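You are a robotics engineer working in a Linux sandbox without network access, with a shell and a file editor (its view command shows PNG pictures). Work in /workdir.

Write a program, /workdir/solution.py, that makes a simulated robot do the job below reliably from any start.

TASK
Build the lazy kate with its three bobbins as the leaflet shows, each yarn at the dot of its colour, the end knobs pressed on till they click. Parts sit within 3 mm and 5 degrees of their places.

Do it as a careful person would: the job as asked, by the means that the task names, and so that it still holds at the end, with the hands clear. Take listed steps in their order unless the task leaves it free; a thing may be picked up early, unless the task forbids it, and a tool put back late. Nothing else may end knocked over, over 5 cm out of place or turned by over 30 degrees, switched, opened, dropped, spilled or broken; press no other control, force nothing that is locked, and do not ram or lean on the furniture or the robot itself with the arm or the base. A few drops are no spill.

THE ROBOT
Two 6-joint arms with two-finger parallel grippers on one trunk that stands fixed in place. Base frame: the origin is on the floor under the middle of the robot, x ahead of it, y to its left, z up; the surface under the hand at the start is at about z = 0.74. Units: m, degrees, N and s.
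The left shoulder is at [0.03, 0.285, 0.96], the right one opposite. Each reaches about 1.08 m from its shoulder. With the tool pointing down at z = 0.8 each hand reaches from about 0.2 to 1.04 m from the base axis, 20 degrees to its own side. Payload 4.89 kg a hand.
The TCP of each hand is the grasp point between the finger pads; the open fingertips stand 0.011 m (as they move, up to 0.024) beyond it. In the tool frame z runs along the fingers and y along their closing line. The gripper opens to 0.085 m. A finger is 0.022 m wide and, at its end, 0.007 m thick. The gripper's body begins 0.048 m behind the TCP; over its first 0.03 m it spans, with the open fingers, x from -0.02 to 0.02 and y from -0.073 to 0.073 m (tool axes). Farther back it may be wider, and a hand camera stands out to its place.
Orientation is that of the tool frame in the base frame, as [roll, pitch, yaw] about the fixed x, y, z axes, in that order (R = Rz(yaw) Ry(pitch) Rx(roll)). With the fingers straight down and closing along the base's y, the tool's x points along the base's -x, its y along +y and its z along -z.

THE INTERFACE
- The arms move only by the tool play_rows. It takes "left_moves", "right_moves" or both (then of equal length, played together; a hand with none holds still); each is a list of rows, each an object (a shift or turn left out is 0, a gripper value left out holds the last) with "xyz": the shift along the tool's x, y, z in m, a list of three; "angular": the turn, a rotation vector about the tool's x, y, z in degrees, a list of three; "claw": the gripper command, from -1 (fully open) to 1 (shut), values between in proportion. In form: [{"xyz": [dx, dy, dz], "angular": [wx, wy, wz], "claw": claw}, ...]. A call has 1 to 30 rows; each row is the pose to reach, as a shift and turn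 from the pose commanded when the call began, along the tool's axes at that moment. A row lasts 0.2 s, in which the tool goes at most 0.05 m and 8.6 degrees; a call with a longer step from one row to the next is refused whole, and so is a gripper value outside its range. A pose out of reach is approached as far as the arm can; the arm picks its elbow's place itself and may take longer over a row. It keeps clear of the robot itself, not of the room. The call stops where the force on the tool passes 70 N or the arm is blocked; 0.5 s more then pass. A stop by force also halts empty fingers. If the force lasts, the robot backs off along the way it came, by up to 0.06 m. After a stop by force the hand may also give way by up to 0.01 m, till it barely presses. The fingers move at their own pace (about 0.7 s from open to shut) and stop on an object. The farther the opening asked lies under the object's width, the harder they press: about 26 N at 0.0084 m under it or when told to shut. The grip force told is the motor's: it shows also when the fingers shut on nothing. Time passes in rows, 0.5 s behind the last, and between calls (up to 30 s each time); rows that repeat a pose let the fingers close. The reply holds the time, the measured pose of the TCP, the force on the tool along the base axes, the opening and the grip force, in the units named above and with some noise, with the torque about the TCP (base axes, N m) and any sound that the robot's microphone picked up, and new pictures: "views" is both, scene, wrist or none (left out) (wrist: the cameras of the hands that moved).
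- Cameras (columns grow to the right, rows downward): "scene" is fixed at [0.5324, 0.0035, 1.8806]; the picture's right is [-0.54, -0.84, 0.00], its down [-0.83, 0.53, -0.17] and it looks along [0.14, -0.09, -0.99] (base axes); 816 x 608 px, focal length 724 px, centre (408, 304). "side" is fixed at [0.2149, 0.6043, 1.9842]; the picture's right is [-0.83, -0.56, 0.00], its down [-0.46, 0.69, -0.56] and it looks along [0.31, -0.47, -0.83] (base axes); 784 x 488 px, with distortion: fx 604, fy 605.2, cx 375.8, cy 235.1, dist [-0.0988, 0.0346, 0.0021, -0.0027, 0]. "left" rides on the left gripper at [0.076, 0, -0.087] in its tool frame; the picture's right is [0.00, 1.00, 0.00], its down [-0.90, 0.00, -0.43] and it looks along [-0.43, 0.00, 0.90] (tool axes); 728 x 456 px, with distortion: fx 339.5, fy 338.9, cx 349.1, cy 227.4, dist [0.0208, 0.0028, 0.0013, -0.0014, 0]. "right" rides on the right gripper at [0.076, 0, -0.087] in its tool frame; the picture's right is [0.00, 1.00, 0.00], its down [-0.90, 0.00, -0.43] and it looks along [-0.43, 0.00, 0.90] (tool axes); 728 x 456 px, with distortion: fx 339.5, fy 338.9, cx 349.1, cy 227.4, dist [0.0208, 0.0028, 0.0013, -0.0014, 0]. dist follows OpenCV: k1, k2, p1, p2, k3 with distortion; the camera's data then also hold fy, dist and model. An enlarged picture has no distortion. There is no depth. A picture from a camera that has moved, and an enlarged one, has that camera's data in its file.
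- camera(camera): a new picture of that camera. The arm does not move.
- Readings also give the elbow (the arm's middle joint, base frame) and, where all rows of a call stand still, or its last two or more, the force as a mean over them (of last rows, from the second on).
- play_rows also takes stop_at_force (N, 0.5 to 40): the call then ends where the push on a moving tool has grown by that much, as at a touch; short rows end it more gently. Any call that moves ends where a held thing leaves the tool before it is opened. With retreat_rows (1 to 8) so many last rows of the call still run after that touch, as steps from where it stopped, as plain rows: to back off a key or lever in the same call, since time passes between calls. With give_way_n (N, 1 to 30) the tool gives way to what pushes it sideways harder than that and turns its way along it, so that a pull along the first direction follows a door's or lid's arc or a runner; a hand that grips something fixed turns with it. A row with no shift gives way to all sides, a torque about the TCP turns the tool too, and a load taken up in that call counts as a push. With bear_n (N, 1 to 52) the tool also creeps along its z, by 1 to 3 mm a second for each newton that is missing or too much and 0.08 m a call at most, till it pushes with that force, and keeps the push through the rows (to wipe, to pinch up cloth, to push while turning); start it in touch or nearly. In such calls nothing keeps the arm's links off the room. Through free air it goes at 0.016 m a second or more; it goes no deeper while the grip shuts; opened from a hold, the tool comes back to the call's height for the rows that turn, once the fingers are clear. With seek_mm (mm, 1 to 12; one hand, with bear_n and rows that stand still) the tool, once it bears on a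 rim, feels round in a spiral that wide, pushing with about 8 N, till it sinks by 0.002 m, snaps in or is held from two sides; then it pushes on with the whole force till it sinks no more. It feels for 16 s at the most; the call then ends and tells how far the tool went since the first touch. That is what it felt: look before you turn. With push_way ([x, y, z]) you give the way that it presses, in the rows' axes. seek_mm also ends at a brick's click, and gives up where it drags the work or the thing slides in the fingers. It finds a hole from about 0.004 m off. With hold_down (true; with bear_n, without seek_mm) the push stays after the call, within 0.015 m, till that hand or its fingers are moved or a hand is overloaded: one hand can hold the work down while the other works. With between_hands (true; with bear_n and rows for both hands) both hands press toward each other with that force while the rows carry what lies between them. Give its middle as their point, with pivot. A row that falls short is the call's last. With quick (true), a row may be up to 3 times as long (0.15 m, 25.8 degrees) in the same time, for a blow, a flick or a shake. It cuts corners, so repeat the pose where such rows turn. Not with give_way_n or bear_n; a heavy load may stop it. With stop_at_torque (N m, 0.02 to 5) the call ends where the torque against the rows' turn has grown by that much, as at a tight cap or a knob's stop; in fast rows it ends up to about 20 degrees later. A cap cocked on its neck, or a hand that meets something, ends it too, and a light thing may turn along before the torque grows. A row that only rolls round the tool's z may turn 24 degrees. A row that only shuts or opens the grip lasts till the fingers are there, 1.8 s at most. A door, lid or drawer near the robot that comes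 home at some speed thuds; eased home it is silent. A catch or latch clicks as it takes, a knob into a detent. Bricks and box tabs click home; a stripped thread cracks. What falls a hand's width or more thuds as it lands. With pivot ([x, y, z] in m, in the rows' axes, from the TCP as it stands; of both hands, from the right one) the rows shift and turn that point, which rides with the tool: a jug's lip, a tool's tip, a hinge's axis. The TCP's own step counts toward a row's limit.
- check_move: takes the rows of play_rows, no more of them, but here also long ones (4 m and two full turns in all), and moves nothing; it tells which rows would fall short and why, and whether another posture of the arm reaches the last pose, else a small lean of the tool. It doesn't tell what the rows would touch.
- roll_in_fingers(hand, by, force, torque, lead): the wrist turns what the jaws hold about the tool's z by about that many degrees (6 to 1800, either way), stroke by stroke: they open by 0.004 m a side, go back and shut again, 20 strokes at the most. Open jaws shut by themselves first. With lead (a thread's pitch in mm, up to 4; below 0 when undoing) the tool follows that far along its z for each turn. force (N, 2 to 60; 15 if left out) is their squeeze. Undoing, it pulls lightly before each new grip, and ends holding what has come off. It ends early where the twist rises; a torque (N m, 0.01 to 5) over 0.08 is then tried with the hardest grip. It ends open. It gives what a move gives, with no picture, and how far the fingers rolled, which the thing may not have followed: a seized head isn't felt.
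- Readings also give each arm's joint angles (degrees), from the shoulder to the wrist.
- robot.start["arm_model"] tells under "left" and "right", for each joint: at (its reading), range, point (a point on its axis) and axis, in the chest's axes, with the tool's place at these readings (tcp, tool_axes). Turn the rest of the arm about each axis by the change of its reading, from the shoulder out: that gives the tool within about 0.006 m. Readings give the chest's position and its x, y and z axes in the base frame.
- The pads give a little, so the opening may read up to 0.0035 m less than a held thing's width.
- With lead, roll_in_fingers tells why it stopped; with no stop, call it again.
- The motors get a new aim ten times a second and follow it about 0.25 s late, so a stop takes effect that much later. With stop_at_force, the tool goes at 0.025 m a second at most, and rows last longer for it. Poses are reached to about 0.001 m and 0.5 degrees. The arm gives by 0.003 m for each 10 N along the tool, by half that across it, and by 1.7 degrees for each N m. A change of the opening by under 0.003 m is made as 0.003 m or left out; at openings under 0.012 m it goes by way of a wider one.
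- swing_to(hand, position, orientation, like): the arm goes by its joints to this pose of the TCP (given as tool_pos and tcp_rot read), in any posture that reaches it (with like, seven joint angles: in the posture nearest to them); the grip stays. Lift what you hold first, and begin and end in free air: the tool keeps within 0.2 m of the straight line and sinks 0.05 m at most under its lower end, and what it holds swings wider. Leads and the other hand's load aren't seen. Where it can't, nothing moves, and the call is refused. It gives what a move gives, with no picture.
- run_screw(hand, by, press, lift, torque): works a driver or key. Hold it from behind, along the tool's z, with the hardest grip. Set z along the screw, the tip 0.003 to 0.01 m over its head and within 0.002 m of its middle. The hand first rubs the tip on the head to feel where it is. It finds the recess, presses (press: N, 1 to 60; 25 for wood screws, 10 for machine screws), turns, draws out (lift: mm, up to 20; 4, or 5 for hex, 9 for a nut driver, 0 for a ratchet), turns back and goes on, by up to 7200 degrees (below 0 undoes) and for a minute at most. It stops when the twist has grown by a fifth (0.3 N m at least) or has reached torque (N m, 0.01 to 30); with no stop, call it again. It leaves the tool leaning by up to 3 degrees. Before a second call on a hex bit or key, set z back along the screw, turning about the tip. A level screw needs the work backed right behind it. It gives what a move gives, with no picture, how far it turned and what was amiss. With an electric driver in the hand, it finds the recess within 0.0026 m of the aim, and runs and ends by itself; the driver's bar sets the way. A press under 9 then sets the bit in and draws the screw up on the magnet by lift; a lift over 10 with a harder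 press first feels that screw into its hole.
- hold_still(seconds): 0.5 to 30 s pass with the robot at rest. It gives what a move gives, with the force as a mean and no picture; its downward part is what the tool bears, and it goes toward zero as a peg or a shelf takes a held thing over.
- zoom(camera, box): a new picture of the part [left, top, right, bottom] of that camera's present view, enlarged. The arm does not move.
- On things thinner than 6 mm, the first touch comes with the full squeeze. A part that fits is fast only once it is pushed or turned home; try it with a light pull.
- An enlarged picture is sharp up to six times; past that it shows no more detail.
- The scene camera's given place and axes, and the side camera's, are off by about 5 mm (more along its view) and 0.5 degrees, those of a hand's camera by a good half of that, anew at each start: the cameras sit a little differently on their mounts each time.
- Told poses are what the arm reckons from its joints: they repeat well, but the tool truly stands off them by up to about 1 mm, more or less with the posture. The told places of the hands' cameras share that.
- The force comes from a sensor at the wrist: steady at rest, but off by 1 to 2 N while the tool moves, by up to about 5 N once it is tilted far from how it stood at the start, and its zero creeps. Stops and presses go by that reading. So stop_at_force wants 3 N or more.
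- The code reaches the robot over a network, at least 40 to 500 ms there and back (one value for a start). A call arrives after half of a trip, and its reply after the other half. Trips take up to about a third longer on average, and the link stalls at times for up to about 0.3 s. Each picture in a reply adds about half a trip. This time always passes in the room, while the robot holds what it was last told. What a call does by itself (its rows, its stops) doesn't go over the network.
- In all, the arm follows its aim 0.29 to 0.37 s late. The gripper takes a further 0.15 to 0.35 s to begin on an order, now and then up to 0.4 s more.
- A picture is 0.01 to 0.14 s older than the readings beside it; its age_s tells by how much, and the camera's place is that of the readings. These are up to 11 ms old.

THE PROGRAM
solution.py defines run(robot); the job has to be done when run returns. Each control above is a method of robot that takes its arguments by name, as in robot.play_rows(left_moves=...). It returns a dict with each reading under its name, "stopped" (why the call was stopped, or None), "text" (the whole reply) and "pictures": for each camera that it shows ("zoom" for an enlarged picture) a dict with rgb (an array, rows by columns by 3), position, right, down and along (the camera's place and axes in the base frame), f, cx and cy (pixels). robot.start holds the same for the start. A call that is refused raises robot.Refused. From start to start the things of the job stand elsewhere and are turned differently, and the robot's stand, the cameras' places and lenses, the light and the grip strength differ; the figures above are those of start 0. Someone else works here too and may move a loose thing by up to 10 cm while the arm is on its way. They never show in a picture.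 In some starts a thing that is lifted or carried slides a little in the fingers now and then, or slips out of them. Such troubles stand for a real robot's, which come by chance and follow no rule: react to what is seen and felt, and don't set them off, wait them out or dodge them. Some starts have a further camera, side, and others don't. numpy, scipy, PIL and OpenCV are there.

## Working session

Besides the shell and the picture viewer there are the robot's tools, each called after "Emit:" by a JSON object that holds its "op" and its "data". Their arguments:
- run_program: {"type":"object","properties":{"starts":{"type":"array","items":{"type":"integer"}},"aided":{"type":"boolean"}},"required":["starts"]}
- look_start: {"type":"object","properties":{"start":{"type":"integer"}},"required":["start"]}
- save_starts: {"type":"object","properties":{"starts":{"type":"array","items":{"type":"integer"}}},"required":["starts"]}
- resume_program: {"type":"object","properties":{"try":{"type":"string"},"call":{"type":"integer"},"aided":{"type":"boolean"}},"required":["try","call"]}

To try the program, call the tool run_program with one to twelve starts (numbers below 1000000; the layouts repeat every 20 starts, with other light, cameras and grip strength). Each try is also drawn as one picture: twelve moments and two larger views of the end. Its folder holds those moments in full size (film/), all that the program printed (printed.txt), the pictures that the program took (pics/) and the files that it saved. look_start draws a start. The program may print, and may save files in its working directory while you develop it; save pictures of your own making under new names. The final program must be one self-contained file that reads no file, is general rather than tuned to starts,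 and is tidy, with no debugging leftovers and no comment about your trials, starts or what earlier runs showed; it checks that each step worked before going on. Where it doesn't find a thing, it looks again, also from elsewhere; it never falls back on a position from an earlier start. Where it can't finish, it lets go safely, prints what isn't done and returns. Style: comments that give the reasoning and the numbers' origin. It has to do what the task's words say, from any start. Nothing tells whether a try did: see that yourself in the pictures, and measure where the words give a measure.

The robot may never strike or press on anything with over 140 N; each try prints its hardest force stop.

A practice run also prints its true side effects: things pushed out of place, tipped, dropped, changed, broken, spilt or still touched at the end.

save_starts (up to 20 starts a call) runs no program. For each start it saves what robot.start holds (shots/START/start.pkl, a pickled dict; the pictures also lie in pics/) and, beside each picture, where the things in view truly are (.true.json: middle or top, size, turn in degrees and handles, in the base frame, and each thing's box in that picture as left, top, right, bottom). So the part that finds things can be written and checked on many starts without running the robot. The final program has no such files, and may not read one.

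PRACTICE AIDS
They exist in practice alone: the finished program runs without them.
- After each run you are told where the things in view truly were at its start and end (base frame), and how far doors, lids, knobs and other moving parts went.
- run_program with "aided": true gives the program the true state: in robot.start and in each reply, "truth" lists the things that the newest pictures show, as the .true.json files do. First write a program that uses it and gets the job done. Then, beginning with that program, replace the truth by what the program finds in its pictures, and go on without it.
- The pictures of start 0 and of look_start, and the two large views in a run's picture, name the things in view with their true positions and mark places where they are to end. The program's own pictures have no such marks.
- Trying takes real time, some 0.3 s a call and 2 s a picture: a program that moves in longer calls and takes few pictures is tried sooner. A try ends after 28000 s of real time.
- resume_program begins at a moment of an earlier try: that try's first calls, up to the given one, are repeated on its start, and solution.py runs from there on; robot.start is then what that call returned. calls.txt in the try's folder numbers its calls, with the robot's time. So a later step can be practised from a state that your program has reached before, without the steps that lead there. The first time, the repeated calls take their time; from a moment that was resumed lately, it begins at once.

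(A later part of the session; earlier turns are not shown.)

```bash
cd /workdir; sed -n 1,330p src/f_job.py
```

```text
# ----------------------------------------------------------------- the job

# The leaflet's steps in their order, with how high each layer's top ends over the base. The bar
# rests on the rods' shoulders, 3 mm clear of the flanges.
TOPS = {kind: top * MM for kind, top in
        dict(rod=131, washer=9, whorl=23, core=93, flange=103, bar=118, knob=141).items()}
BITES = {"rod": 52 * MM, "core": 25 * MM, "knob": 18 * MM}     # how far the fingertips reach down a tall part
SAFE_HEIGHT = 0.19          # over the table: the finished kate is 169 mm high
SPARE = 12 * MM             # by so much the fingers open wider than a part
SEEN = 0.2                  # the agreement from which a thing counts as seen
ATTEMPTS = 8


def parking(hand):
    """Out of the other arm's way and of the scene camera's view of the base. A load stays over the table."""
    if hand.load:
        return Pose([0.62, 0.45 * hand.outward, 1.08], hand.aim.R)
    return Pose([0.33, 0.55 * hand.outward, 1.12], pointing_down(0))


def grasps(thing):
    """The ways to take a thing: (cost, tool pose). Leaning and turning cost a little."""
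    shape = thing.shape

    def tool(tips, R):
        return Pose(tips - R[:, 2] * tip_reach(shape.width), R)

    if thing.lies:
        # Leaning 45 degrees toward its top, the hand can stand it up. From above it can only move it.
        # A rod is too thin for leaning fingers.
        ways = [(0, 0, 45, min(22 * MM, shape.height / 2))]
        ways += [(6 + abs(lean) / 10 + rank, half, lean, shape.height / 2 + off * MM) for half in (0, 180) for lean in (0, -20, 20)
                 for rank, off in enumerate((0, 30, 55, -30, -55) if shape is ROD else (0,))]
        toward = heading(thing.pose.axis) if thing.pose.axis[2] > -0.9 else 0       # any way will do if it is upside down
        for cost, half, lean, below_top in ways:
            R = pointing_down(toward + half, lean)
            room = shape.radius - 1.5 * MM - 11 * MM * abs(np.sin(np.radians(lean)))
            if abs(heading(-R[:, 0])) <= 110 and room > 0:
                yield cost, tool(thing.pose(-below_top * UP) + R[:, 2] * min(14 * MM, room / -R[2, 2]), R)
        return
    along, askew = half_turn(heading(thing.pose.R[:, 0])), swing(UP, thing.pose.axis)
    # The bar is taken off its middle, toward the hand's camera, which then sees an end hole.
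    yaws, offs = ([along], (18, 41, 64)) if shape is BAR else (range(-110, 111, 10), (0,))
    for yaw, off, lean in itertools.product(yaws, offs, (0, -15, 15, -30, 30)):
        # The lower corner of the 22 mm wide fingers stays 2 mm over what the thing stands on.
        bite = min(BITES.get(thing.kind, 1), shape.height - 2 * MM - 11 * MM * abs(np.sin(np.radians(lean))))
        if bite > 4 * MM:
            R = askew @ pointing_down(yaw, lean)
            # The hand comes straight down, so its fingers should close level even on a thing that leans.
            cost = abs(yaw) / 60 + abs(lean) / 5 + (off - offs[0]) / 10 + 20 * abs(R[2, 1])
            yield cost, tool(thing.pose(-bite * UP) - askew @ turn(UP, yaw)[:, 0] * off * MM, R)


def plain_grip(name):
    """How a standing part sits in the fingers when it is taken from straight above."""
    thing = Thing(name, Pose())
    return Load.taken(thing, min(grasps(thing), key=lambda grasp: grasp[0])[1])


def opening_for(thing):
    return min(thing.shape.width + SPARE, FULL_OPEN)


class Job:
    def __init__(self, robot):
        self.robot = robot
        self.left, self.right = self.hands = [Hand(robot, "left"), Hand(robot, "right")]
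        self.table = Table()
        self.scene_mount = Pose()
        self.untouched = None   # the scene camera's view before any part was taken
        self.yarns = []         # the dots' colours, place by place
        self.aimed_at = None    # the part last carried toward its place
        self.clicked = set()    # the places whose knobs were heard to click

    # Getting about

    def travel(self, hand, *targets, opening=None):
        """Straight up, across over everything, and down through the targets."""
        self.park(self.other(hand))
        self.fly(hand, *targets, opening=opening)

    def other(self, hand):
        return self.left if hand is self.right else self.right

    def fly(self, hand, *targets, opening=None):
        ends = hand.aim, targets[0]
        height = max(self.safe_level(hand, end) for end in ends)
        while True:
            over = [hand.within_reach(end.raised(max(0, height - end.p[2]))) for end in ends]
            way = [over[0].nudged(k * over[0].offset_to(over[1])) for k in np.linspace(0.1, 0.9, 9)]
            if height > 1.1 or not self.table.leaflet or all(clearance(tool, FULL_OPEN, [self.table.leaflet]) > 20 * MM for tool in way):
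                break
            height += 30 * MM
        legs = [[via] * int(via.p[2] > end.p[2] + 3 * MM) for via, end in zip(over, ends)]
        yaws = [heading(-end.R[:, 0]) for end in ends]
        # The last joint cannot turn through the half turn, so a wide turn is led the other way round.
        halfway = [Pose(way[4].p, pointing_down(np.mean(yaws)))] * int(abs(yaws[1] - yaws[0]) > 150)
        legs = legs[0] + halfway + legs[1]
        if hand.aim.p[2] < height - 40 * MM:        # ease off the surface, or out of a socket
            hand.move(hand.aim.raised(24 * MM), *legs, *targets, step=[12 * MM] + [FAST] * (len(legs) + len(targets)), opening=opening)
        else:
            hand.move(*legs, *targets, opening=opening)

    def safe_level(self, hand, tool):
        """The TCP's height at which the fingers and their load, turned like tool, pass over everything."""
        lowest = (hand.load.hull @ tool.R[2]).min() if hand.load else 0
        return self.table.level + SAFE_HEIGHT + max(tip_reach(0), 10 * MM - lowest)

    def park(self, hand):
        if np.linalg.norm(hand.pose.p - parking(hand).p) > 30 * MM:
            self.fly(hand, parking(hand))

    def holder(self):
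        return next((hand for hand in self.hands if hand.load), None)

    # Finding the base and the parts

    def scene(self):
        for hand in self.hands:
            self.park(hand)
        return View(self.robot.camera(camera="scene")["pictures"]["scene"], self.scene_mount)

    def hand_charts(self):
        """Wide views from the hands, for what the scene camera does not show."""
        for hand, x, y in itertools.product(self.hands, (0.62, 0.8), (0.4, 0.1)):
            self.travel(hand, hand.within_reach(Pose([x, y * hand.outward, self.table.level + 0.34], pointing_down(0))))
            yield Chart(hand.look())

    def prepare(self):
        """Measure the base and, on it, how each camera truly sits. Then list the parts."""
        self.table = table = Table()
        for chart in itertools.chain([Chart(self.scene())], self.hand_charts()):
            table.leaflet = table.leaflet or chart.leaflet(table.level)
            table.find_base(chart)
            if table.base:
                break
        else:
            raise Setback("the base is not to be seen")
        views = self.calibrate(self.right) + self.calibrate(self.left)
        table.level = table.base.p[2] - BASE.height

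        # Of the three dots, blue has the most blue against red, and yellow the least blue against green.
        tints = np.median([tint_of(view.sample(view.blurred(1.5), view.project(table.base(DOTS)))) for view in views], axis=0)
        blue, yellow = np.argmax(tints[:, 1] - tints[:, 0]), np.argmin(tints[:, 1])
        if blue == yellow or np.ptp(tints[:, 1]) < 0.5:
            raise Setback("the dots' colours are unclear")
        self.yarns = ["blue" if place == blue else "yellow" if place == yellow else "red" for place in range(3)]

        view = self.scene()
        seen, score = fit([view], BASE, [table.base], grid(24 * MM, 2 * MM), 2 * MM, [10 * MM, 10 * MM, 15 * MM, 0.5, 0.5, 1])
        if score > SEEN:
            view.camera = table.base * seen.inverse() * view.camera
            self.scene_mount = view.told.inverse() * view.camera
        self.untouched = view
        table.survey(Chart(view))

    def calibrate(self, hand):
        """Five views of the base, from different sides and angles, fix both its pose and the camera's mount."""
        base, views, matches = self.table.base, [], []
        for yaw, lean, distance, off in ((0, 0, 0.34, 17), (-70, 0, 0.28, 17), (0, 20, 0.28, 10), (70, 0, 0.28, 17), (0, -20, 0.28, 22)):
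            self.travel(hand, hand.within_reach(camera_on(base.p, pointing_down(yaw, lean), distance, off)), opening=FULL_OPEN)
            view = hand.look(base.p, 0.11 if views else 0.15)
            turns = [0] if views else [by + half for by in (-3, -1.5, 0, 1.5, 3) for half in (0, 180)]
            poses = [resting(BASE, turn(UP, by) @ base.R, base(BASE.middle), base.p[2] - BASE.height) for by in turns]
            seen, score = fit([view], BASE, poses, grid((10 if views else 24) * MM, 1.5 * MM), 1.5 * MM, [5 * MM] * 3 + [0.5, 0.5, 1])
            if score < SEEN:
                raise Setback("the base is not where it was")
            if not views:
                base = Pose(seen.p, turn(UP, heading(seen.R[:, 0])))
            views.append(view)
            matches.append(view.match(BASE, seen, 1.5, 0.7))

        def unpack(x):
            return Pose().nudged(x[:6]), base.nudged(np.r_[x[6:9], 0, 0, x[9]])

        def errors(x):
            mount, pose = unpack(x)
            return np.concatenate([misfit(view, m, pose, view.told * mount) * np.sqrt(m[3]) for view, m in zip(views, matches)])

        best = least_squares(errors, np.zeros(10), loss="soft_l1", f_scale=0.2, x_scale=1e-3)
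        if np.median(abs(best.fun)) > 0.8:      # pixels; views that agree leave about 0.3
            raise Setback("the views of the base disagree")
        hand.mount, self.table.base = unpack(best.x)
        return views

    def sight_base(self, hand, point, margin):
        """Correct the base's place from a picture of the part round this point."""
        base, *built = self.table.kate()
        view = hand.look(point, margin)
        view.blockers += [(thing.shape, thing.pose) for thing in built]
        poses = [base.pose.nudged(np.radians([0, 0, 0, 0, 0, by])) for by in (0, -2, 2)]
        pose, score = fit([view], BASE, poses, grid(12 * MM, 1.2 * MM), 1.2 * MM, [3 * MM, 3 * MM, 0, 0, 0, 2])
        if score < SEEN:
            raise Setback("the base is not where it was")
        self.table.base = pose

    def look_round(self, attempt, name):
        """After a setback nothing is taken to be where it was. If setbacks go on, the hands look for the part too."""
        table, holder, base = self.table, self.holder(), self.table.base
        chart = Chart(self.scene())
        table.find_base(chart)
        if not holder:
            table.survey(chart)
            if SHAPES[name] in DISCS and sum(thing.name == name and thing.score > 0.3 for thing in table.loose) < table.missing(name):
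                table.loose += table.find_propped(chart.view.change_since(self.untouched), name)[:table.missing(name)]
        if not holder and attempt % 3 == 0:
            for chart in self.hand_charts():
                table.supplement(chart, [name])
        if table.base is not base or attempt % 3 == 2:
            hand, yaw = holder or self.nearest(table.base.p), half_turn(heading(table.base.R[:, 1]))
            self.travel(hand, hand.within_reach(camera_on(table.base.p, pointing_down(yaw), 0.45, 8)))
            self.sight_base(hand, table.base.p, 0.16)

    def nearest(self, point):
        return min(self.hands, key=lambda hand: np.linalg.norm(hand.pose.p - point))

    def locate(self, views, thing, span):
        """A loose thing's pose from close views. Which level it rests on, and how, is tried out too."""
        shape, floors = thing.shape, self.table.floors(thing.middle, 25 * MM)
        if thing.kind == "rod":
            shape, floors = rod_top(ROD.height - SOCKET_DEPTH), [self.table.level + THICK_TRAY.height]
        middle = thing.pose(shape.middle)

        def guesses(turns, floors):
            for R, floor in itertools.product(turns, floors):
                height = resting(shape, R, middle, floor)(shape.middle)[2]
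                yield resting(shape, R, views[0].at_height(middle, height), floor)

        if shape is BAR or thing.lies:
            turns = [turn(UP, by) @ thing.pose.R for by in range(-8, 9, 1 if shape is BAR else 4)]
        else:
            turns = [np.eye(3), thing.pose.R]
        pose, score = fit(views, shape, guesses(turns, floors), grid(span, MM), MM, [2 * MM, 2 * MM, MM, 1, 1, 3])

        # A rod may lean in its socket, and other parts on a board's edge. A knob looks much alike however it has fallen.
        if shape is not BAR and (score < 1.5 * SEEN or shape is KNOB or shape in DISCS and len(floors) > 1):
            tilts = {"rod": (1.5, 3, 4.5), "knob": (90, 179)}.get(thing.kind, (10, 20, 30, 45, 60, 75, 90))
            turns = [turn(UP, way) @ turn([0, 1, 0], tilt) for tilt in tilts for way in range(0, 360, 15 if 40 < tilt < 140 else 30)]
            step = np.clip(shape.width / 30, 0.8 * MM, 1.5 * MM)
            other = fit(views, shape, guesses(turns, floors), grid(span, step), step, [3 * MM] * 3 + [8] * 3)
            pose, score = other if other[1] > 1.15 * score else (pose, score)
        if score < SEEN:
            raise Setback(f"the {thing.name} is not where it was")
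        if angle_between(pose.axis, UP) < (1 if thing.kind == "rod" else 4):     # within the fit's noise
            pose = Pose(pose.p, swing(pose.axis, UP) @ pose.R)
        return Thing(thing.name, pose, thing.score)

    def locate_lying_rod(self, hand, thing):
        """Its ends lie where the lines of sight from two places, 70 mm to either side of it, meet."""
        over, across, sightings = hand.aim, unit(np.cross(UP, thing.pose.axis)), []
        for side in (-1, 1):
            hand.move(hand.within_reach(over.shifted(across * side * 70 * MM)))
            view = hand.look(thing.hull, 45 * MM)
            sightings.append((view.camera.p, *streak(view, thing)))
        eyes, ends, thicknesses = map(np.array, zip(*sightings))
        head, foot = [crossing(eyes, ends[:, end]) for end in np.argsort(thicknesses.sum(axis=0))]
        if abs(np.linalg.norm(head - foot) - ROD.height) > 8 * MM:
            raise Setback("the rod is not where it was")
        # What it mirrors seems to lie over its axis, so it is let down until it touches something.
        line = np.linspace(head, foot, 40)
        gap = min(other.distance(line).min() for other in self.table.things()) - ROD.radius
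        top = line.mean(axis=0) + unit(head - foot) * ROD.height / 2 - np.clip(gap, 0, 4 * MM) * UP
        return Thing("rod", Pose(top, swing(UP, head - foot)), thing.score)

    # Taking and putting down

    def options(self, hand, thing, place):
        """The grasps as (rating, gap to other things, tool pose), the best first.

        A tight gap counts against a grasp, and so does an arm that is stretched, here or at the thing's place."""
        others = [other for other in self.table.things() if other.distance(thing.middle) < 0.25]
        rated = []
        for cost, tool in sorted(grasps(thing), key=lambda grasp: grasp[0]):
            if rated and cost > min(option[0] for option in rated) + 3.1:
                break
            gap = clearance(tool, opening_for(thing), others)
            stretch = hand.overreach(tool)
            if not thing.lies:
                stretch += self.stance(hand, Load.taken(thing, tool), place)[0]
            elif thing.shape is ROD:
                stretch += self.stance(self.other(hand), plain_grip("rod"), place)[0]
            rated.append((cost + stretch / (2 * MM) + max(0, 7 - gap / MM) + 10 * (gap < MM), gap, tool))
        return sorted(rated, key=lambda option: option[0])

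    def pick(self, name, place):
        """Go to the likeliest such part, measure it from high up and again from just above, and grip it."""
        table, thing = self.table, self.table.visit(name)
        if thing is None:
            raise Setback(f"no {name} is to be seen")
        hand = min(self.hands, key=lambda hand: self.options(hand, thing, place)[0][0] - 5 * hand.outward * (thing.middle - table.base.p)[1])
        self.park(self.other(hand))

        def approach():
            _, gap, grasp = next((option for option in self.options(hand, thing, place) if hand.reaches(option[2])), (0, 0, None))
            if grasp is None:
                raise Setback(f"the {name} is out of reach")
            tips = gripper(round(opening_for(thing) / MM))[1]
            hover = grasp.raised(thing.hull[:, 2].max() + 12 * MM - grasp(tips)[:, 2].min())
            return grasp, gap, hover, hand.within_reach(hover.raised(max(0.11, self.safe_level(hand, hover) - hover.p[2])))

        def hover_over(hover, high):
            if clearance(hover, opening_for(thing), table.things()) < 2 * MM:
                raise Setback(f"there is no room for the hand over the {name}")
            astray = np.linalg.norm(hand.aim.offset_to(hover) * [1, 1, 0, 0.2, 0.2, 0.2])
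            if astray > 1.5 * MM or hand.aim.p[2] > hover.p[2] + 10 * MM:
                hand.move(*[high] * int(astray > 20 * MM), hover)

        high = approach()[3]
        if high.R[2, 0] < -0.3:     # with the camera's side so low, it would look past the thing
            high = hand.within_reach(Pose(high.p, pointing_down(heading(-high.R[:, 0]))))
        if clearance(high, opening_for(thing), table.things()) < 2 * MM:
            raise Setback(f"what looked like a {name} is behind the leaflet")
        self.travel(hand, high, opening=opening_for(thing))
        if thing.lies and name == "rod":
            thing = self.locate_lying_rod(hand, thing)
        else:
            views = [hand.look(thing.hull, 20 * MM)]
            thing = self.locate(views, thing, 14 * MM)
            hover_over(*approach()[2:])
            close = hand.look(thing.hull, 8 * MM)
            if close.hidden(thing.hull, [(built.shape, built.pose) for built in table.kate()[1:]]).mean() < 0.3:
                thing = self.locate(views + [close], thing, 4 * MM)
        grasp, gap, hover, high = approach()
        if gap < 0.8 * MM:
            raise Setback(f"there is no room for the fingers at the {name}")
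        hover_over(hover, high)
        hand.move(grasp, step=5 * MM, stop_at_force=8)
        if hand.pose.p[2] > grasp.p[2] + 3 * MM:
```

```bash
cd /workdir; sed -n 331,640p src/f_job.py
```

```text
            raise Setback(f"the fingers met something on their way to the {name}")
        hand.move(hand.aim, opening=0)
        if not hand.grips(thing.shape):
            hand.move(hand.aim, opening=opening_for(thing))
            raise Setback(f"the fingers did not close on the {name}")
        hand.load = Load.taken(thing, hand.pose)
        table.visited.pop()
        return hand

    def release(self, hand):
        """Open, and rise clear."""
        opening, hand.load = opening_for(hand.load), None
        high = hand.within_reach(hand.aim.raised(max(50 * MM, self.safe_level(hand, hand.aim) - hand.aim.p[2])))
        hand.move(hand.aim, hand.aim.raised(24 * MM), high, step=[FAST, 12 * MM, FAST], opening=opening)

    def put_down(self, hand, place):
        """Stand the load on a free spot; or, if the grip does not allow that, lay it where a better grip can be had."""
        load, table = hand.load, self.table
        turns = [load.upright(yaw) if load.tilt < 55 else load.level(yaw) for yaw in (0, 45, -45, 90, -90)]
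        for spot, R in itertools.product(table.free_spots([0.68, 0.3 * hand.outward]), turns):
            floor = table.floors(spot, 0)[0]
            thing = Thing(load.name, resting(load.shape, R @ load.pose.R, spot, floor))
            others = [other for other in table.things() if other.hull[:, 2].max() > floor + 2 * MM]
            if (any(table.floors(point, 8 * MM) != [floor] for point in thing.hull[::1 + len(thing.hull) // 24])
                    or any(min(other.distance(thing.hull).min(), thing.distance(other.hull).min()) < 18 * MM for other in others)):
                continue
            tool = thing.pose * load.pose.inverse()
            if clearance(tool, opening_for(load), others) > 8 * MM and self.options(hand, thing, place)[0][0] < (2 if load.tilt > 55 and load.kind != "rod" else 8) and hand.reaches(tool):
                self.travel(hand, tool.raised(15 * MM))
                hand.move(tool.raised(-8 * MM), step=2.5 * MM, stop_at_force=4)
                self.release(hand)
                table.loose.append(thing)
                return
        raise Setback(f"there is no room to put the {load.name} down")

    def hand_over(self, giver, place):
        """Pass a rod that is held crosswise to the other hand, which takes it by its top. Returns that hand.

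        The rod slants at 45 degrees in free air, so that each hand leans by only that much."""
        taker, grip = self.other(giver), plain_grip("rod")
        slant = turn([1, 0, 0], -45 * taker.outward)        # tips a rod's top toward the taker
        top = np.array([0.6, 0.05 * taker.outward, self.table.level + 0.36])
        taking = Pose(top, slant @ pointing_down(-90 * taker.outward) @ grip.pose.R) * grip.pose.inverse()
        R = min([slant.T @ pointing_down(yaw) for yaw in (-90, 90)], key=lambda R: angle_between(R @ giver.load.pose.axis, slant[:, 2]))
        R = swing(R @ giver.load.pose.axis, slant[:, 2]) @ R
        self.travel(giver, Pose(top - R @ giver.load.pose.p, R))
        self.fly(taker, taking * Pose([0, 0, -0.09]), opening=opening_for(grip))
        taker.move(taking * Pose([0, 0, -0.06]))
        taker.move(taking, step=5 * MM, stop_at_force=6)
        if not taker.reply["stopped"]:
            taker.move(taker.aim, opening=0)
        if not taker.grips(ROD):
            taker.move(taker.aim, taking * Pose([0, 0, -0.09]), opening=opening_for(grip))
            self.put_down(giver, place)
            raise Setback("the other hand did not get hold of the rod")
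        taker.load, giver.load = Load.taken(giver.carried(), taker.pose), None
        giver.move(giver.aim, giver.aim * Pose([0, 0, -0.06]), step=15 * MM, opening=opening_for(grip))
        return taker

    # Putting together

    def gauge(self, hand):
        """Measure how the load sits in the fingers, since it may have slid or tipped between the pads."""
        held, closing = hand.carried(), hand.pose.R[:, 1]
        shape = held.shape.squashed(1, hand.opening / held.shape.width, 1) if held.kind == "washer" else held.shape
        view = hand.look(held.hull, 18 * MM, at_load=True)
        # A shift along the line of sight changes the picture least, and so is tried in five times longer steps.
        sight = unit(held.middle - view.camera.p)
        ways = [np.cross(sight, closing), closing, 5 * sight]

        def fitted(pose, spans, odds):
            pose, score = fit([view], shape, [pose], grid(np.array(spans) * MM, 0.4 * MM, ways), 0.4 * MM, [1.5 * MM] * 3 + [1.5] * 3)
            return pose, score * odds

        slid = fitted(held.pose, [15, 1.2, 2.8], 0.9)
        fits = [fitted(held.pose, [2, 1.6, 0], 1), slid]
        middle = Pose(slid[0](held.shape.middle))
        for ticks in (-4, -3, -2, -1, 1, 2, 3, 4):      # a tick moves its rim by 2 mm
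            by = ticks * min(0.075, 2 * MM / np.linalg.norm(held.shape.half[::2]))
            tipped = middle.nudged(np.r_[0, 0, 0, closing * by]) * middle.inverse() * slid[0]
            tipped, _ = search([view], shape, [tipped], grid(np.array([6, 0, 2]) * MM, 0.8 * MM, ways), 0.8 * MM)
            fits.append(fitted(tipped, [1.2, 0.4, 1.2], 0.86))
        pose, score = max(fits, key=lambda found: found[1])
        if score < SEEN:
            raise Setback(f"the {held.name} is not seen clearly in the fingers")
        hand.load = Load(held.name, hand.pose.inverse() * pose)

    def gauge_rod(self, hand):
        """A polished rod mirrors what is round it, and only its head shows well. That gives the line of
        sight on which the head lies; a touch of the foot can tell the rest."""
        held = hand.carried()
        view = hand.look(held.pose.p, 24 * MM, at_load=True)
        shifts = grid(np.array([1.8, 22]) * MM, 0.25 * MM, [hand.pose.R[:, 1], held.pose.axis])
        pose, score = fit([view], ROD_HEAD, [held.pose], shifts, 0.25 * MM, [0.2 * MM] * 3 + [0] * 3)
        if score > 1.25 * SEEN:
            hand.load = Load("rod", hand.pose.inverse() * pose)

    def bare_length(self, place):
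        """How much of the rod still shows."""
        return TOPS["rod"] - max([0] + [pose.p[2] for (name, at), pose in self.table.built.items()
                                        if name != "rod" and (at == place or name == "bar")])

    def stance(self, hand, load, place):
        """Where to hold a load so that the camera sees both it and its place: (overreach, yaw, tool pose).

        A rod waits 55 mm over its hole; the rest 30 mm over the rod's tip and 35 mm aside."""
        base, stances = self.table.base, []
        for yaw in [half_turn(heading(base.R[:, 0]))] if load.kind == "bar" else (0, 30, -30, 60, -60, 90, -90):
            over = load.over(base(PLACES[place] + (55 * MM if load.kind == "rod" else TOPS["rod"] + 30 * MM) * UP), yaw)
            inward = np.copysign(1, turn(UP, yaw)[:, 1] @ (hand.shoulder - base.p))
            aside = {"rod": [0, 0, 0], "bar": [0, 48 * inward, 0]}.get(load.kind, [35, 0, 0])
            waiting = over.shifted(turn(UP, yaw) @ aside * MM)
            stances.append((max(hand.overreach(over), hand.overreach(waiting)), yaw, waiting))
        return min(stances, key=lambda stance: stance[0])

    def sight_tip(self, hand, place):
        """Measure a rod's tip, and take the base to stand right under it."""
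        known, length = self.table.base * Pose(PLACES[place] + TOPS["rod"] * UP), min(self.bare_length(place), 45 * MM)
        view = hand.look([known.p, known(-length * UP)], 14 * MM)
        tip, score = fit([view], rod_top(length), [known], grid(5 * MM, 0.4 * MM), 0.4 * MM, [2 * MM, 2 * MM, 0.3 * MM, 0.5, 0.5, 0])
        if score < SEEN:
            raise Setback("a rod's tip is not where it should be")
        self.table.base = self.table.base.shifted((tip.p - known.p) * [1, 1, 0])
        return tip.p

    def poise(self, hand, entry, within):
        """Come to rest, lined up, a little over the pose in which the load enters."""
        hand.move(entry.raised(22 * MM), entry.raised(12 * MM), step=[FAST, 10 * MM])
        hand.line_up(entry, hand.load.foot, within)

    def lower(self, hand, entry, depth):
        """Feel the load down to depth under entry at the most, slowly where chamfers meet. Returns how far it sank."""
        over = hand.pose.p[2] - entry.p[2]
        stages = (2 * MM, 4 * MM), (-min(6 * MM, depth), 1.6 * MM), (-depth, 5 * MM if depth > 40 * MM else 2.5 * MM)
        levels, steps = zip(*[(level, step) for level, step in stages if level < over])
        hand.move(*[hand.aim.raised(level - over) for level in levels], step=steps, stop_at_force=7)
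        return entry.p[2] - hand.pose.p[2]

    def plant(self, hand, place, yaw, probe):
        """Stand a rod in its hole. Returns whether it went in."""
        self.gauge_rod(hand)
        self.sight_base(hand, self.table.base(PLACES[place]), 75 * MM)
        load = hand.load
        entry = load.over(self.table.base(PLACES[place]) + turn(UP, yaw)[:, 0] * probe * 3 * MM, yaw)
        self.poise(hand, entry, 0.6 * MM)
        sunk = self.lower(hand, entry, HOLE_DEPTH + 17 * MM)
        if sunk > HOLE_DEPTH - 7 * MM:
            return True
        # The foot has met the base's top, which shows where on its line of sight the head truly is.
        sight = load.pose.p - CAMERA_AT
        hand.load = Load("rod", load.pose.shifted(sight * np.clip(sunk, -9 * MM, 6 * MM) / (sight @ load.pose.axis)))
        return False

    def thread(self, hand, place, yaw, probe):
        """Lead a part down its rod as far as the hand has room. Returns whether it went on."""
        self.gauge(hand)
        load, tip = hand.load, self.sight_tip(hand, place)
        # How far off its bore still finds the tip, whose flat end has a radius of 1.8 mm.
        play = (1.3 if load.kind == "knob" else 3) * MM
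        entry, depth = load.over(tip + turn(UP, yaw)[:, 0] * probe * play, yaw), self.bare_length(place) + MM
        while depth > 5 * MM and clearance(entry.raised(-depth), opening_for(load), self.table.kate()) < 2.5 * MM:
            depth -= 2 * MM
        self.poise(hand, entry, 0.3 * play)
        needed = min(depth - 3 * MM, (8 if load.kind == "knob" else 20) * MM)       # a knob meets its catch 11 mm down
        return self.lower(hand, entry, depth) > needed

    def bridge(self, hand, place, yaw, probe):
        """Lay the bar over the three rods. Returns whether it went on.

        Its holes find a tip from 1.5 mm off, and each tip has 1.2 mm of play. So all three are
        measured, from higher up and farther aside, where the hand hides none of them."""
        waiting, (along, across, _) = hand.aim, turn(UP, yaw).T
        aside = across * np.copysign(55 * MM, across @ (waiting.p - self.table.base.p))
        hand.move(hand.within_reach(waiting.shifted(aside + 0.115 * UP)))
        tips = np.array([self.sight_tip(hand, each) for each in range(3)])
        row = turn(UP, heading(tips[2] - tips[0]))
        middles = tips @ row - PLACES       # where each tip would have the bar's middle, in the row's axes
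        middle = row @ (middles.min(axis=0) + middles.max(axis=0)) / 2

        # The tip under the camera and the bar, seen together from close by, tie the row to the hand.
        hand.move(waiting)
        self.gauge(hand)
        load, near = hand.load, int(np.argmin(tips @ along))
        middle += self.sight_tip(hand, near) - tips[near] + along * probe * 0.7 * MM
        entry = load.over(middle, yaw + half_turn(heading(row[:, 0]) - heading(load.upright(yaw) @ load.pose.R[:, 0])))
        self.poise(hand, entry, 0.4 * MM)

        # Were one end to miss, the bar would tip in the pads and wedge on the other rods. So it first goes
        # just past the tips' 3 mm cones. There a miss bears 1.2 N or more, on an arm of about 0.1 m.
        free = hand.burden()
        self.lower(hand, entry, 4.5 * MM)
        if hand.reply["stopped"] or abs(hand.burden() - free) @ [1, 1 / 0.1] > 1.8:
            return False
        return self.lower(hand, entry, self.bare_length(place) + MM) > 20 * MM

    def insert(self, hand, place):
        """After two misses the aim is varied between the pads, the way in which the camera judges worst."""
        means = {"rod": self.plant, "bar": self.bridge}.get(hand.load.kind, self.thread)
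        for probe in (0, 0, 1, -1, 0, 2, -2):
            _, yaw, waiting = self.stance(hand, hand.load, place)
            self.travel(hand, hand.within_reach(waiting))
            if means(hand, place, yaw, probe):
                return
        if hand.load.kind != "rod":
            self.put_down(hand, place)
        raise Setback("a part did not go in")

    def confirm(self, hand, name, place, yaws):
        """Whether the part is seen at its place and height: from where the hand is (None), or from a side."""
        thing = Thing(name, self.table.base * Pose(PLACES[place] + TOPS[name.split()[-1]] * UP))
        shape = rod_top(TOPS["rod"]) if name == "rod" else thing.shape
        for yaw in yaws:
            if yaw is not None or name == "bar":
                above = thing.pose.p * [1, 1, 0] + (self.table.level + SAFE_HEIGHT + 75 * MM) * UP
                self.travel(hand, hand.within_reach(Pose(above, pointing_down(yaw or 0))), opening=FULL_OPEN)
            view = hand.look(thing.pose(shape.hull), 12 * MM)
            pose, score = fit([view], shape, [thing.pose], grid(np.array([1.6, 1.6, 4]) * MM, 0.8 * MM, np.eye(3)), 0.8 * MM, [MM, MM, 2 * MM, 1, 1, 1])
            if score > SEEN and np.all(abs(pose.p - thing.pose.p) < np.array([3, 3, 4.5]) * MM):
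                self.table.add(thing, place)
                return True
        return False

    def add(self, name, place):
        # A part that was let go or lost over its place may have ended there after all.
        if self.aimed_at == (name, place) and not self.holder():
            self.aimed_at = None
            if self.confirm(self.nearest(self.table.base.p), name, place, (0, 60)):
                return
        hand = self.holder() or self.pick(name, place)
        for _ in range(2):      # a part that lay on its side is stood up, after being moved if need be
            if hand.load.tilt > 38 and name == "rod" and np.hypot(*hand.load.pose.p[:2]) > BITES["rod"] + 15 * MM:
                hand = self.hand_over(hand, place)
            elif hand.load.tilt > 38:
                self.put_down(hand, place)
                hand = self.pick(name, place)
        self.aimed_at = name, place
        self.insert(hand, place)
        self.release(hand)
        if not self.confirm(hand, name, place, (None, 0, 60, -60)):
            raise Setback(f"the {name} is not seen in its place")

    def press(self, name, place):
        """The pads would slide along a knob before it clicks, so the shut fingertips push on its top."""
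        top = self.table.base(PLACES[place] + TOPS[name] * UP)
        hand = self.nearest(top)
        for lean in (0, -15, -30):      # leaning back, the arm reaches farther, and pushes with the fingertips' edge
            R = pointing_down(heading(top - hand.shoulder), lean)
            tool = Pose(top - R @ [11 * MM if lean else 0, 0, tip_reach(0)], R)
            if not hand.overreach(tool.raised(25 * MM)):
                break
        hand.clicks = 0
        self.travel(hand, tool.raised(8 * MM), opening=0)
        for force in (34, 40):      # push fits take 30 N at the most
            # The arm gives 3 mm for each 10 N, so the rows have to lead well past the knob's top.
            hand.move(tool.raised(-35 * MM), step=1.5 * MM, stop_at_force=force)
            hand.move(tool.raised(25 * MM))
            if hand.clicks:
                self.clicked.add(place)
                return

    def persist(self, step, *part):
        for attempt in range(ATTEMPTS):
            try:
                if attempt and part:
                    self.look_round(attempt, part[0])
                return step(*part)
            except (Setback, self.robot.Refused) as setback:
                print("Setback:", setback)
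        raise Setback(f"{ATTEMPTS} attempts failed")

    def parts(self, kind):
        return [(f"{self.yarns[place]} core" if kind == "core" else kind, place) for place in ([1] if kind == "bar" else range(3))]

    def build(self):
        self.persist(self.prepare)
        for kind in TOPS:
            # A lying part goes last, when the others have left room to stand it up.
            for name, place in sorted(self.parts(kind), key=lambda part: any(thing.lies for thing in self.table.loose if thing.name == part[0])):
                self.persist(self.add, name, place)
                if kind == "knob":
                    self.persist(self.press, name, place)

    def undone(self):
        if not self.yarns:
            return ["the whole build"]
        return ([f"{name} at the {self.yarns[place]} dot" for kind in TOPS for name, place in self.parts(kind) if (name, place) not in self.table.built]
                + [f"click at the {self.yarns[place]} dot" for place in range(3) if place not in self.clicked])

    def withdraw(self, hand):
        """Set down what the hand still holds, and take it clear."""
        for step in (lambda: hand.load and self.put_down(hand, 1), lambda: self.park(hand)):
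            try:
                step()
            except (Setback, self.robot.Refused) as setback:
                print("Setback:", setback)


def run(robot):
    job = Job(robot)
    try:
        job.build()
    except Setback as setback:
        print("Giving up:", setback)
    for hand in job.hands:
        job.withdraw(hand)
    print("Not done: " + ", ".join(job.undone()) if job.undone() else "The lazy kate is built.")
```

```bash
cd /workdir; free -m; ls -la --time-style=full-iso runs/030_start20[0-9]/log.txt runs/030_start200 runs/030_start200/pics; cat t_b.py; dmesg 2>/dev/null | tail -5; cat /sys/fs/cgroup/memory.max /sys/fs/cgroup/memory.events /sys/fs/cgroup/memory.peak 2>/dev/null
```

```text
               total        used        free      shared  buff/cache   available
Mem:            3984         368        3606          13         239        3616
Swap:              0           0           0
-rw-r--r-- 1 agent agent  3261 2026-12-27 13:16:10.421055422 +0000 runs/030_start200/log.txt
-rw-r--r-- 1 agent agent  3185 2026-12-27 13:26:13.017077446 +0000 runs/030_start201/log.txt
-rw-r--r-- 1 agent agent 54635 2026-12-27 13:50:44.901131242 +0000 runs/030_start202/log.txt
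-rw-r--r-- 1 agent agent  3217 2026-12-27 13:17:23.309058086 +0000 runs/030_start203/log.txt
-rw-r--r-- 1 agent agent 52751 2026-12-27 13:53:08.145136478 +0000 runs/030_start204/log.txt
-rw-r--r-- 1 agent agent 53797 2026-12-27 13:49:42.781128972 +0000 runs/030_start205/log.txt
-rw-r--r-- 1 agent agent 55208 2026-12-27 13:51:22.625132621 +0000 runs/030_start206/log.txt
-rw-r--r-- 1 agent agent 57132 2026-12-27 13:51:48.725133575 +0000 runs/030_start207/log.txt
-rw-r--r-- 1 agent agent  3257 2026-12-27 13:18:22.513060250 +0000 runs/030_start208/log.txt
-rw-r--r-- 1 agent agent 54651 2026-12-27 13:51:48.441133565 +0000 runs/030_start209/log.txt

runs/030_start200:
total 1444
drwxr-xr-x  4 agent agent    4096 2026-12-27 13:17:21.377058015 +0000 .
drwxr-xr-x 96 agent agent    4096 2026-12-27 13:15:43.277054430 +0000 ..
-rw-r--r--  1 agent agent     452 1970-01-01 00:00:00.000000000 +0000 calls.txt
drwxr-xr-x  2 agent agent    4096 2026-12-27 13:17:21.341058014 +0000 film
-rw-r--r--  1 agent agent 1358113 1970-01-01 00:00:00.000000000 +0000 film.png
-rw-r--r--  1 agent agent    3261 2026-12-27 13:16:10.421055422 +0000 log.txt
drwxr-xr-x  2 agent agent    4096 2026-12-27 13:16:10.217746073 +0000 pics
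-rw-r--r--  1 agent agent       0 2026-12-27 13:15:02.005353629 +0000 printed.txt
-rw-r--r--  1 agent agent   90900 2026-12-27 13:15:01.447878852 +0000 solution.py

runs/030_start200/pics:
total 7384
drwxr-xr-x 2 agent agent   4096 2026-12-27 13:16:10.217746073 +0000 .
drwxr-xr-x 4 agent agent   4096 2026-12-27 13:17:21.377058015 +0000 ..
-rw-r--r-- 1 agent agent    272 1970-01-01 00:00:00.000000000 +0000 000_left.json
-rw-r--r-- 1 agent agent 376310 1970-01-01 00:00:00.000000000 +0000 000_left.png
-rw-r--r-- 1 agent agent    271 1970-01-01 00:00:00.000000000 +0000 000_right.json
-rw-r--r-- 1 agent agent 431611 1970-01-01 00:00:00.000000000 +0000 000_right.png
-rw-r--r-- 1 agent agent    198 1970-01-01 00:00:00.000000000 +0000 000_scene.json
-rw-r--r-- 1 agent agent 747169 1970-01-01 00:00:00.000000000 +0000 000_scene.png
-rw-r--r-- 1 agent agent    278 1970-01-01 00:00:00.000000000 +0000 000_side.json
-rw-r--r-- 1 agent agent 545699 1970-01-01 00:00:00.000000000 +0000 000_side.png
-rw-r--r-- 1 agent agent    198 1970-01-01 00:00:00.000000000 +0000 004_scene.json
-rw-r--r-- 1 agent agent 733204 1970-01-01 00:00:00.000000000 +0000 004_scene.png
-rw-r--r-- 1 agent agent    190 1970-01-01 00:00:00.000000000 +0000 006_zoom.json
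-rw-r--r-- 1 agent agent 423261 1970-01-01 00:00:00.000000000 +0000 006_zoom.png
-rw-r--r-- 1 agent agent    200 1970-01-01 00:00:00.000000000 +0000 009_zoom.json
-rw-r--r-- 1 agent agent 404107 1970-01-01 00:00:00.000000000 +0000 009_zoom.png
-rw-r--r-- 1 agent agent    195 1970-01-01 00:00:00.000000000 +0000 011_zoom.json
-rw-r--r-- 1 agent agent 399478 1970-01-01 00:00:00.000000000 +0000 011_zoom.png
-rw-r--r-- 1 agent agent    199 1970-01-01 00:00:00.000000000 +0000 014_zoom.json
-rw-r--r-- 1 agent agent 405283 1970-01-01 00:00:00.000000000 +0000 014_zoom.png
-rw-r--r-- 1 agent agent    194 1970-01-01 00:00:00.000000000 +0000 016_zoom.json
-rw-r--r-- 1 agent agent 431434 1970-01-01 00:00:00.000000000 +0000 016_zoom.png
-rw-r--r-- 1 agent agent    196 1970-01-01 00:00:00.000000000 +0000 020_zoom.json
-rw-r--r-- 1 agent agent 381011 1970-01-01 00:00:00.000000000 +0000 020_zoom.png
-rw-r--r-- 1 agent agent    199 1970-01-01 00:00:00.000000000 +0000 023_zoom.json
-rw-r--r-- 1 agent agent 358644 1970-01-01 00:00:00.000000000 +0000 023_zoom.png
-rw-r--r-- 1 agent agent    194 1970-01-01 00:00:00.000000000 +0000 025_zoom.json
-rw-r--r-- 1 agent agent 351085 1970-01-01 00:00:00.000000000 +0000 025_zoom.png
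-rw-r--r-- 1 agent agent    198 1970-01-01 00:00:00.000000000 +0000 028_zoom.json
-rw-r--r-- 1 agent agent 350702 1970-01-01 00:00:00.000000000 +0000 028_zoom.png
-rw-r--r-- 1 agent agent    197 1970-01-01 00:00:00.000000000 +0000 030_zoom.json
-rw-r--r-- 1 agent agent 382595 1970-01-01 00:00:00.000000000 +0000 030_zoom.png
-rw-r--r-- 1 agent agent    198 1970-01-01 00:00:00.000000000 +0000 033_scene.json
-rw-r--r-- 1 agent agent 732706 1970-01-01 00:00:00.000000000 +0000 033_scene.png
from lk import *
def setup(run):
    log=open(f'runs/{run}/log.txt').read()
    m=re.findall(r'calibrate \(.*array\(\[([^\]]*)\]\), (-?[\d.]+)\)',log)[-1]
    base=Pose([float(x) for x in m[0].split(',')],turn(UP,float(m[1])))
    fs=sorted(glob.glob(f'runs/{run}/pics/*_scene.png'))
    t=Table();t.base=base;t.level=base.p[2]-BASE.height
    v=View(loadpic(fs[2]));seen,score=fit([v],BASE,[base],grid(24*MM,2*MM),2*MM,[10*MM,10*MM,15*MM,0.5,0.5,1])
    v.camera=base*seen.inverse()*v.camera;mount=v.told.inverse()*v.camera
    t.survey(Chart(v))
    return t,mount,fs
def propped(self,view,name):
    shape,found=SHAPES[name],[]
    for board,side,tilt in itertools.product(self.trays+self.kate()[:1],range(4),np.radians(range(35,90,5))):
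        edge=board.pose*Pose(board.shape.middle,turn(UP,90*side))
        out=min(board.shape.height/np.tan(tilt),shape.width*np.cos(tilt))-shape.radius*np.cos(tilt)+shape.height/2*np.sin(tilt)
        if out>0:
            pose=resting(shape,edge.R@turn([0,1,0],np.degrees(tilt)),edge([board.shape.half[side%2]+out,0,0]),self.level)
            step=view.pixel_size(pose.p)
            found.append(Thing(name,*search([view],shape,[pose],grid([2*step,board.shape.half[1-side%2]],step,edge.R.T[:2]),step)))
    found.sort(key=lambda t:-t.score);kept=[]
    for t in found:
        if all(np.linalg.norm(t.middle-k.middle)>0.03 for k in kept): kept.append(t)
    return kept[:3]
if __name__=='__main__':
  for s,name,p in ((160,'whorl',(0.717,-0.043,0.767)),(161,'flange',(0.596,0.016,0.767)),(165,'flange',(0.623,-0.019,0.765))):
    t,mount,fs=setup(f'023_start{s}')
    for f in (fs[2],fs[-2],fs[-1]):
        for nm in (name,'washer'):
            t0=time.time();r=propped(t,View(loadpic(f),mount),nm)
            print(s,f[-13:],nm,[(((k.middle-p)*1000).round(0).tolist(),round(angle_between(k.pose.axis,UP)),round(k.score,2)) for k in r],round(time.time()-t0,1))
```

```bash
cd /workdir; cat sl.sh; ./sl.sh 030_start219 | cut -c1-260 | head -150
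```

```text
#!/bin/bash
# short log
sed -n '/prepare (/,$p' runs/$1/log.txt | grep "==\|!!\|locate\b\|locate_lying_rod rod\|streak\|lower depth\|pick \[\|Trace\|Error" | grep -v "fit locate" | cut -c1-150
== add ['rod', 0]
    locate rod [0.6002 0.1459 0.8214] axis [ 0. -0.  1.]
    locate rod [0.6001 0.1459 0.8214] axis [-0. -0.  1.]
   l 81.9 pick [0.6001 0.1459 0.8693] e [-0.3 -0.1  0.1] [ 0.  -0.  -0.1] F [0.2, 0.7, 0.3] w 0.02 {'stop_at_force': 8} 
   l 85.0 pick [0.6    0.1458 0.8694] e [-0.2  0.2  0.1] [ 0.1 -0.  -0.1] F [-0.1, 0.7, 0.4] w 0.0081 {'opening': 0} 
    pick [ -0.3  -0.  -27.9] [0. 0.]
    lower depth 21.9 of 38.0 off [-0.3  0.5]
== add ['rod', 1]
    locate rod [0.7103 0.1501 0.8215] axis [ 0. -0.  1.]
    locate rod [0.7102 0.1501 0.8207] axis [ 0. -0.  1.]
   l 116.3 pick [0.7102 0.1501 0.8687] e [ 0.2  0.2 -0.3] [-0.  -0.   0.4] F [-0.3, 0.5, 0.5] w 0.0204 {'stop_at_force': 8} 
   l 118.7 pick [0.7103 0.1502 0.8686] e [-0.   0.2  0. ] [0.1 0.  0.2] F [-0.5, 0.9, 0.0] w 0.0081 {'opening': 0} 
    pick [  0.1  -0.  -28.1] [-0.  0.]
    lower depth 22.5 of 38.0 off [0.1 0.4]
== add ['rod', 2]
    locate rod [0.6646 0.1497 0.8217] axis [-0.  0.  1.]
    locate rod [0.6603 0.1496 0.8232] axis [-0.05 -0.    1.  ]
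   r 161.9 pick [0.6579 0.1494 0.8711] e [0.1 0.2 0.5] [-0.1  0.1 -0. ] F [0.0, -0.5, 0.6] w 0.02 {'stop_at_force': 8} 
   r 164.6 pick [0.6579 0.1495 0.8713] e [0.1 0.1 0.3] [-0.1  0.1 -0. ] F [0.3, 0.0, 0.4] w 0.0081 {'opening': 0} 
    pick [  0.2  -0.  -27.5] [ 0.1 -0. ]
    lower depth -2.0 of 38.0 off [-0.3  0.1]
    lower depth 0.1 of 38.0 off [0.6 0. ]
    lower depth -0.1 of 38.0 off [-0.5  0.2]
    lower depth 0.1 of 38.0 off [ 0.1 -0.2]
    lower depth -0.5 of 38.0 off [ 0.6 -0.1]
    lower depth 0.1 of 38.0 off [ 0.3 -0. ]
    lower depth 0.0 of 38.0 off [0.6 0.1]
!! add a part did not go in
== add ['rod', 2]
    lower depth -0.3 of 38.0 off [0.2 0. ]
    lower depth -0.3 of 38.0 off [0.6 0.4]
    lower depth 0.4 of 38.0 off [-0.5 -0.9]
    lower depth -0.3 of 38.0 off [-0.6 -0.4]
    lower depth -0.4 of 38.0 off [-0.1  0.1]
    lower depth -0.0 of 38.0 off [0.  0.1]
    lower depth -0.4 of 38.0 off [-1.1 -0.5]
!! add a part did not go in
== add ['rod', 2]
    lower depth 0.2 of 38.0 off [-0.2  0.1]
    lower depth -0.0 of 38.0 off [0.4 0.1]
    lower depth -0.2 of 38.0 off [-0.4 -0.2]
    lower depth -0.3 of 38.0 off [0.3 0.1]
    lower depth -0.0 of 38.0 off [-0.7 -0.2]
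    lower depth 0.1 of 38.0 off [-0.3 -0.4]
    lower depth -0.4 of 38.0 off [-0.3  0. ]
!! add a part did not go in
== add ['rod', 2]
    lower depth -0.9 of 38.0 off [-0.8 -0.1]
    lower depth 1.2 of 38.0 off [-0.  -0.1]
    lower depth -0.4 of 38.0 off [-0.6  0.2]
    lower depth 0.2 of 38.0 off [ 0.3 -0.1]
    lower depth -0.5 of 38.0 off [-0.2 -0.3]
    lower depth -0.1 of 38.0 off [-0.   0.1]
    lower depth 0.0 of 38.0 off [-0.5 -0.5]
!! add a part did not go in
== add ['rod', 2]
    lower depth -0.0 of 38.0 off [-1.  0.]
    lower depth -0.4 of 38.0 off [-0.2 -0. ]
    lower depth 0.5 of 38.0 off [-0.  -0.4]
    lower depth -0.2 of 38.0 off [0.4 0.4]
    lower depth -0.4 of 38.0 off [-0.8  0.1]
    lower depth -0.1 of 38.0 off [0.5 0. ]
    lower depth 0.4 of 38.0 off [-0.1 -0.4]
!! add a part did not go in
== add ['rod', 2]
    lower depth 0.0 of 38.0 off [-0.   0.5]
    lower depth -0.7 of 38.0 off [-0.4 -0.5]
    lower depth 0.5 of 38.0 off [-0.6 -0.2]
    lower depth -0.6 of 38.0 off [ 0.2 -0.3]
    lower depth -0.2 of 38.0 off [-0.6  0.4]
    lower depth -0.2 of 38.0 off [-0.1 -0.2]
    lower depth 0.1 of 38.0 off [-0.7 -0.2]
!! add a part did not go in
== put_down [1]
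```

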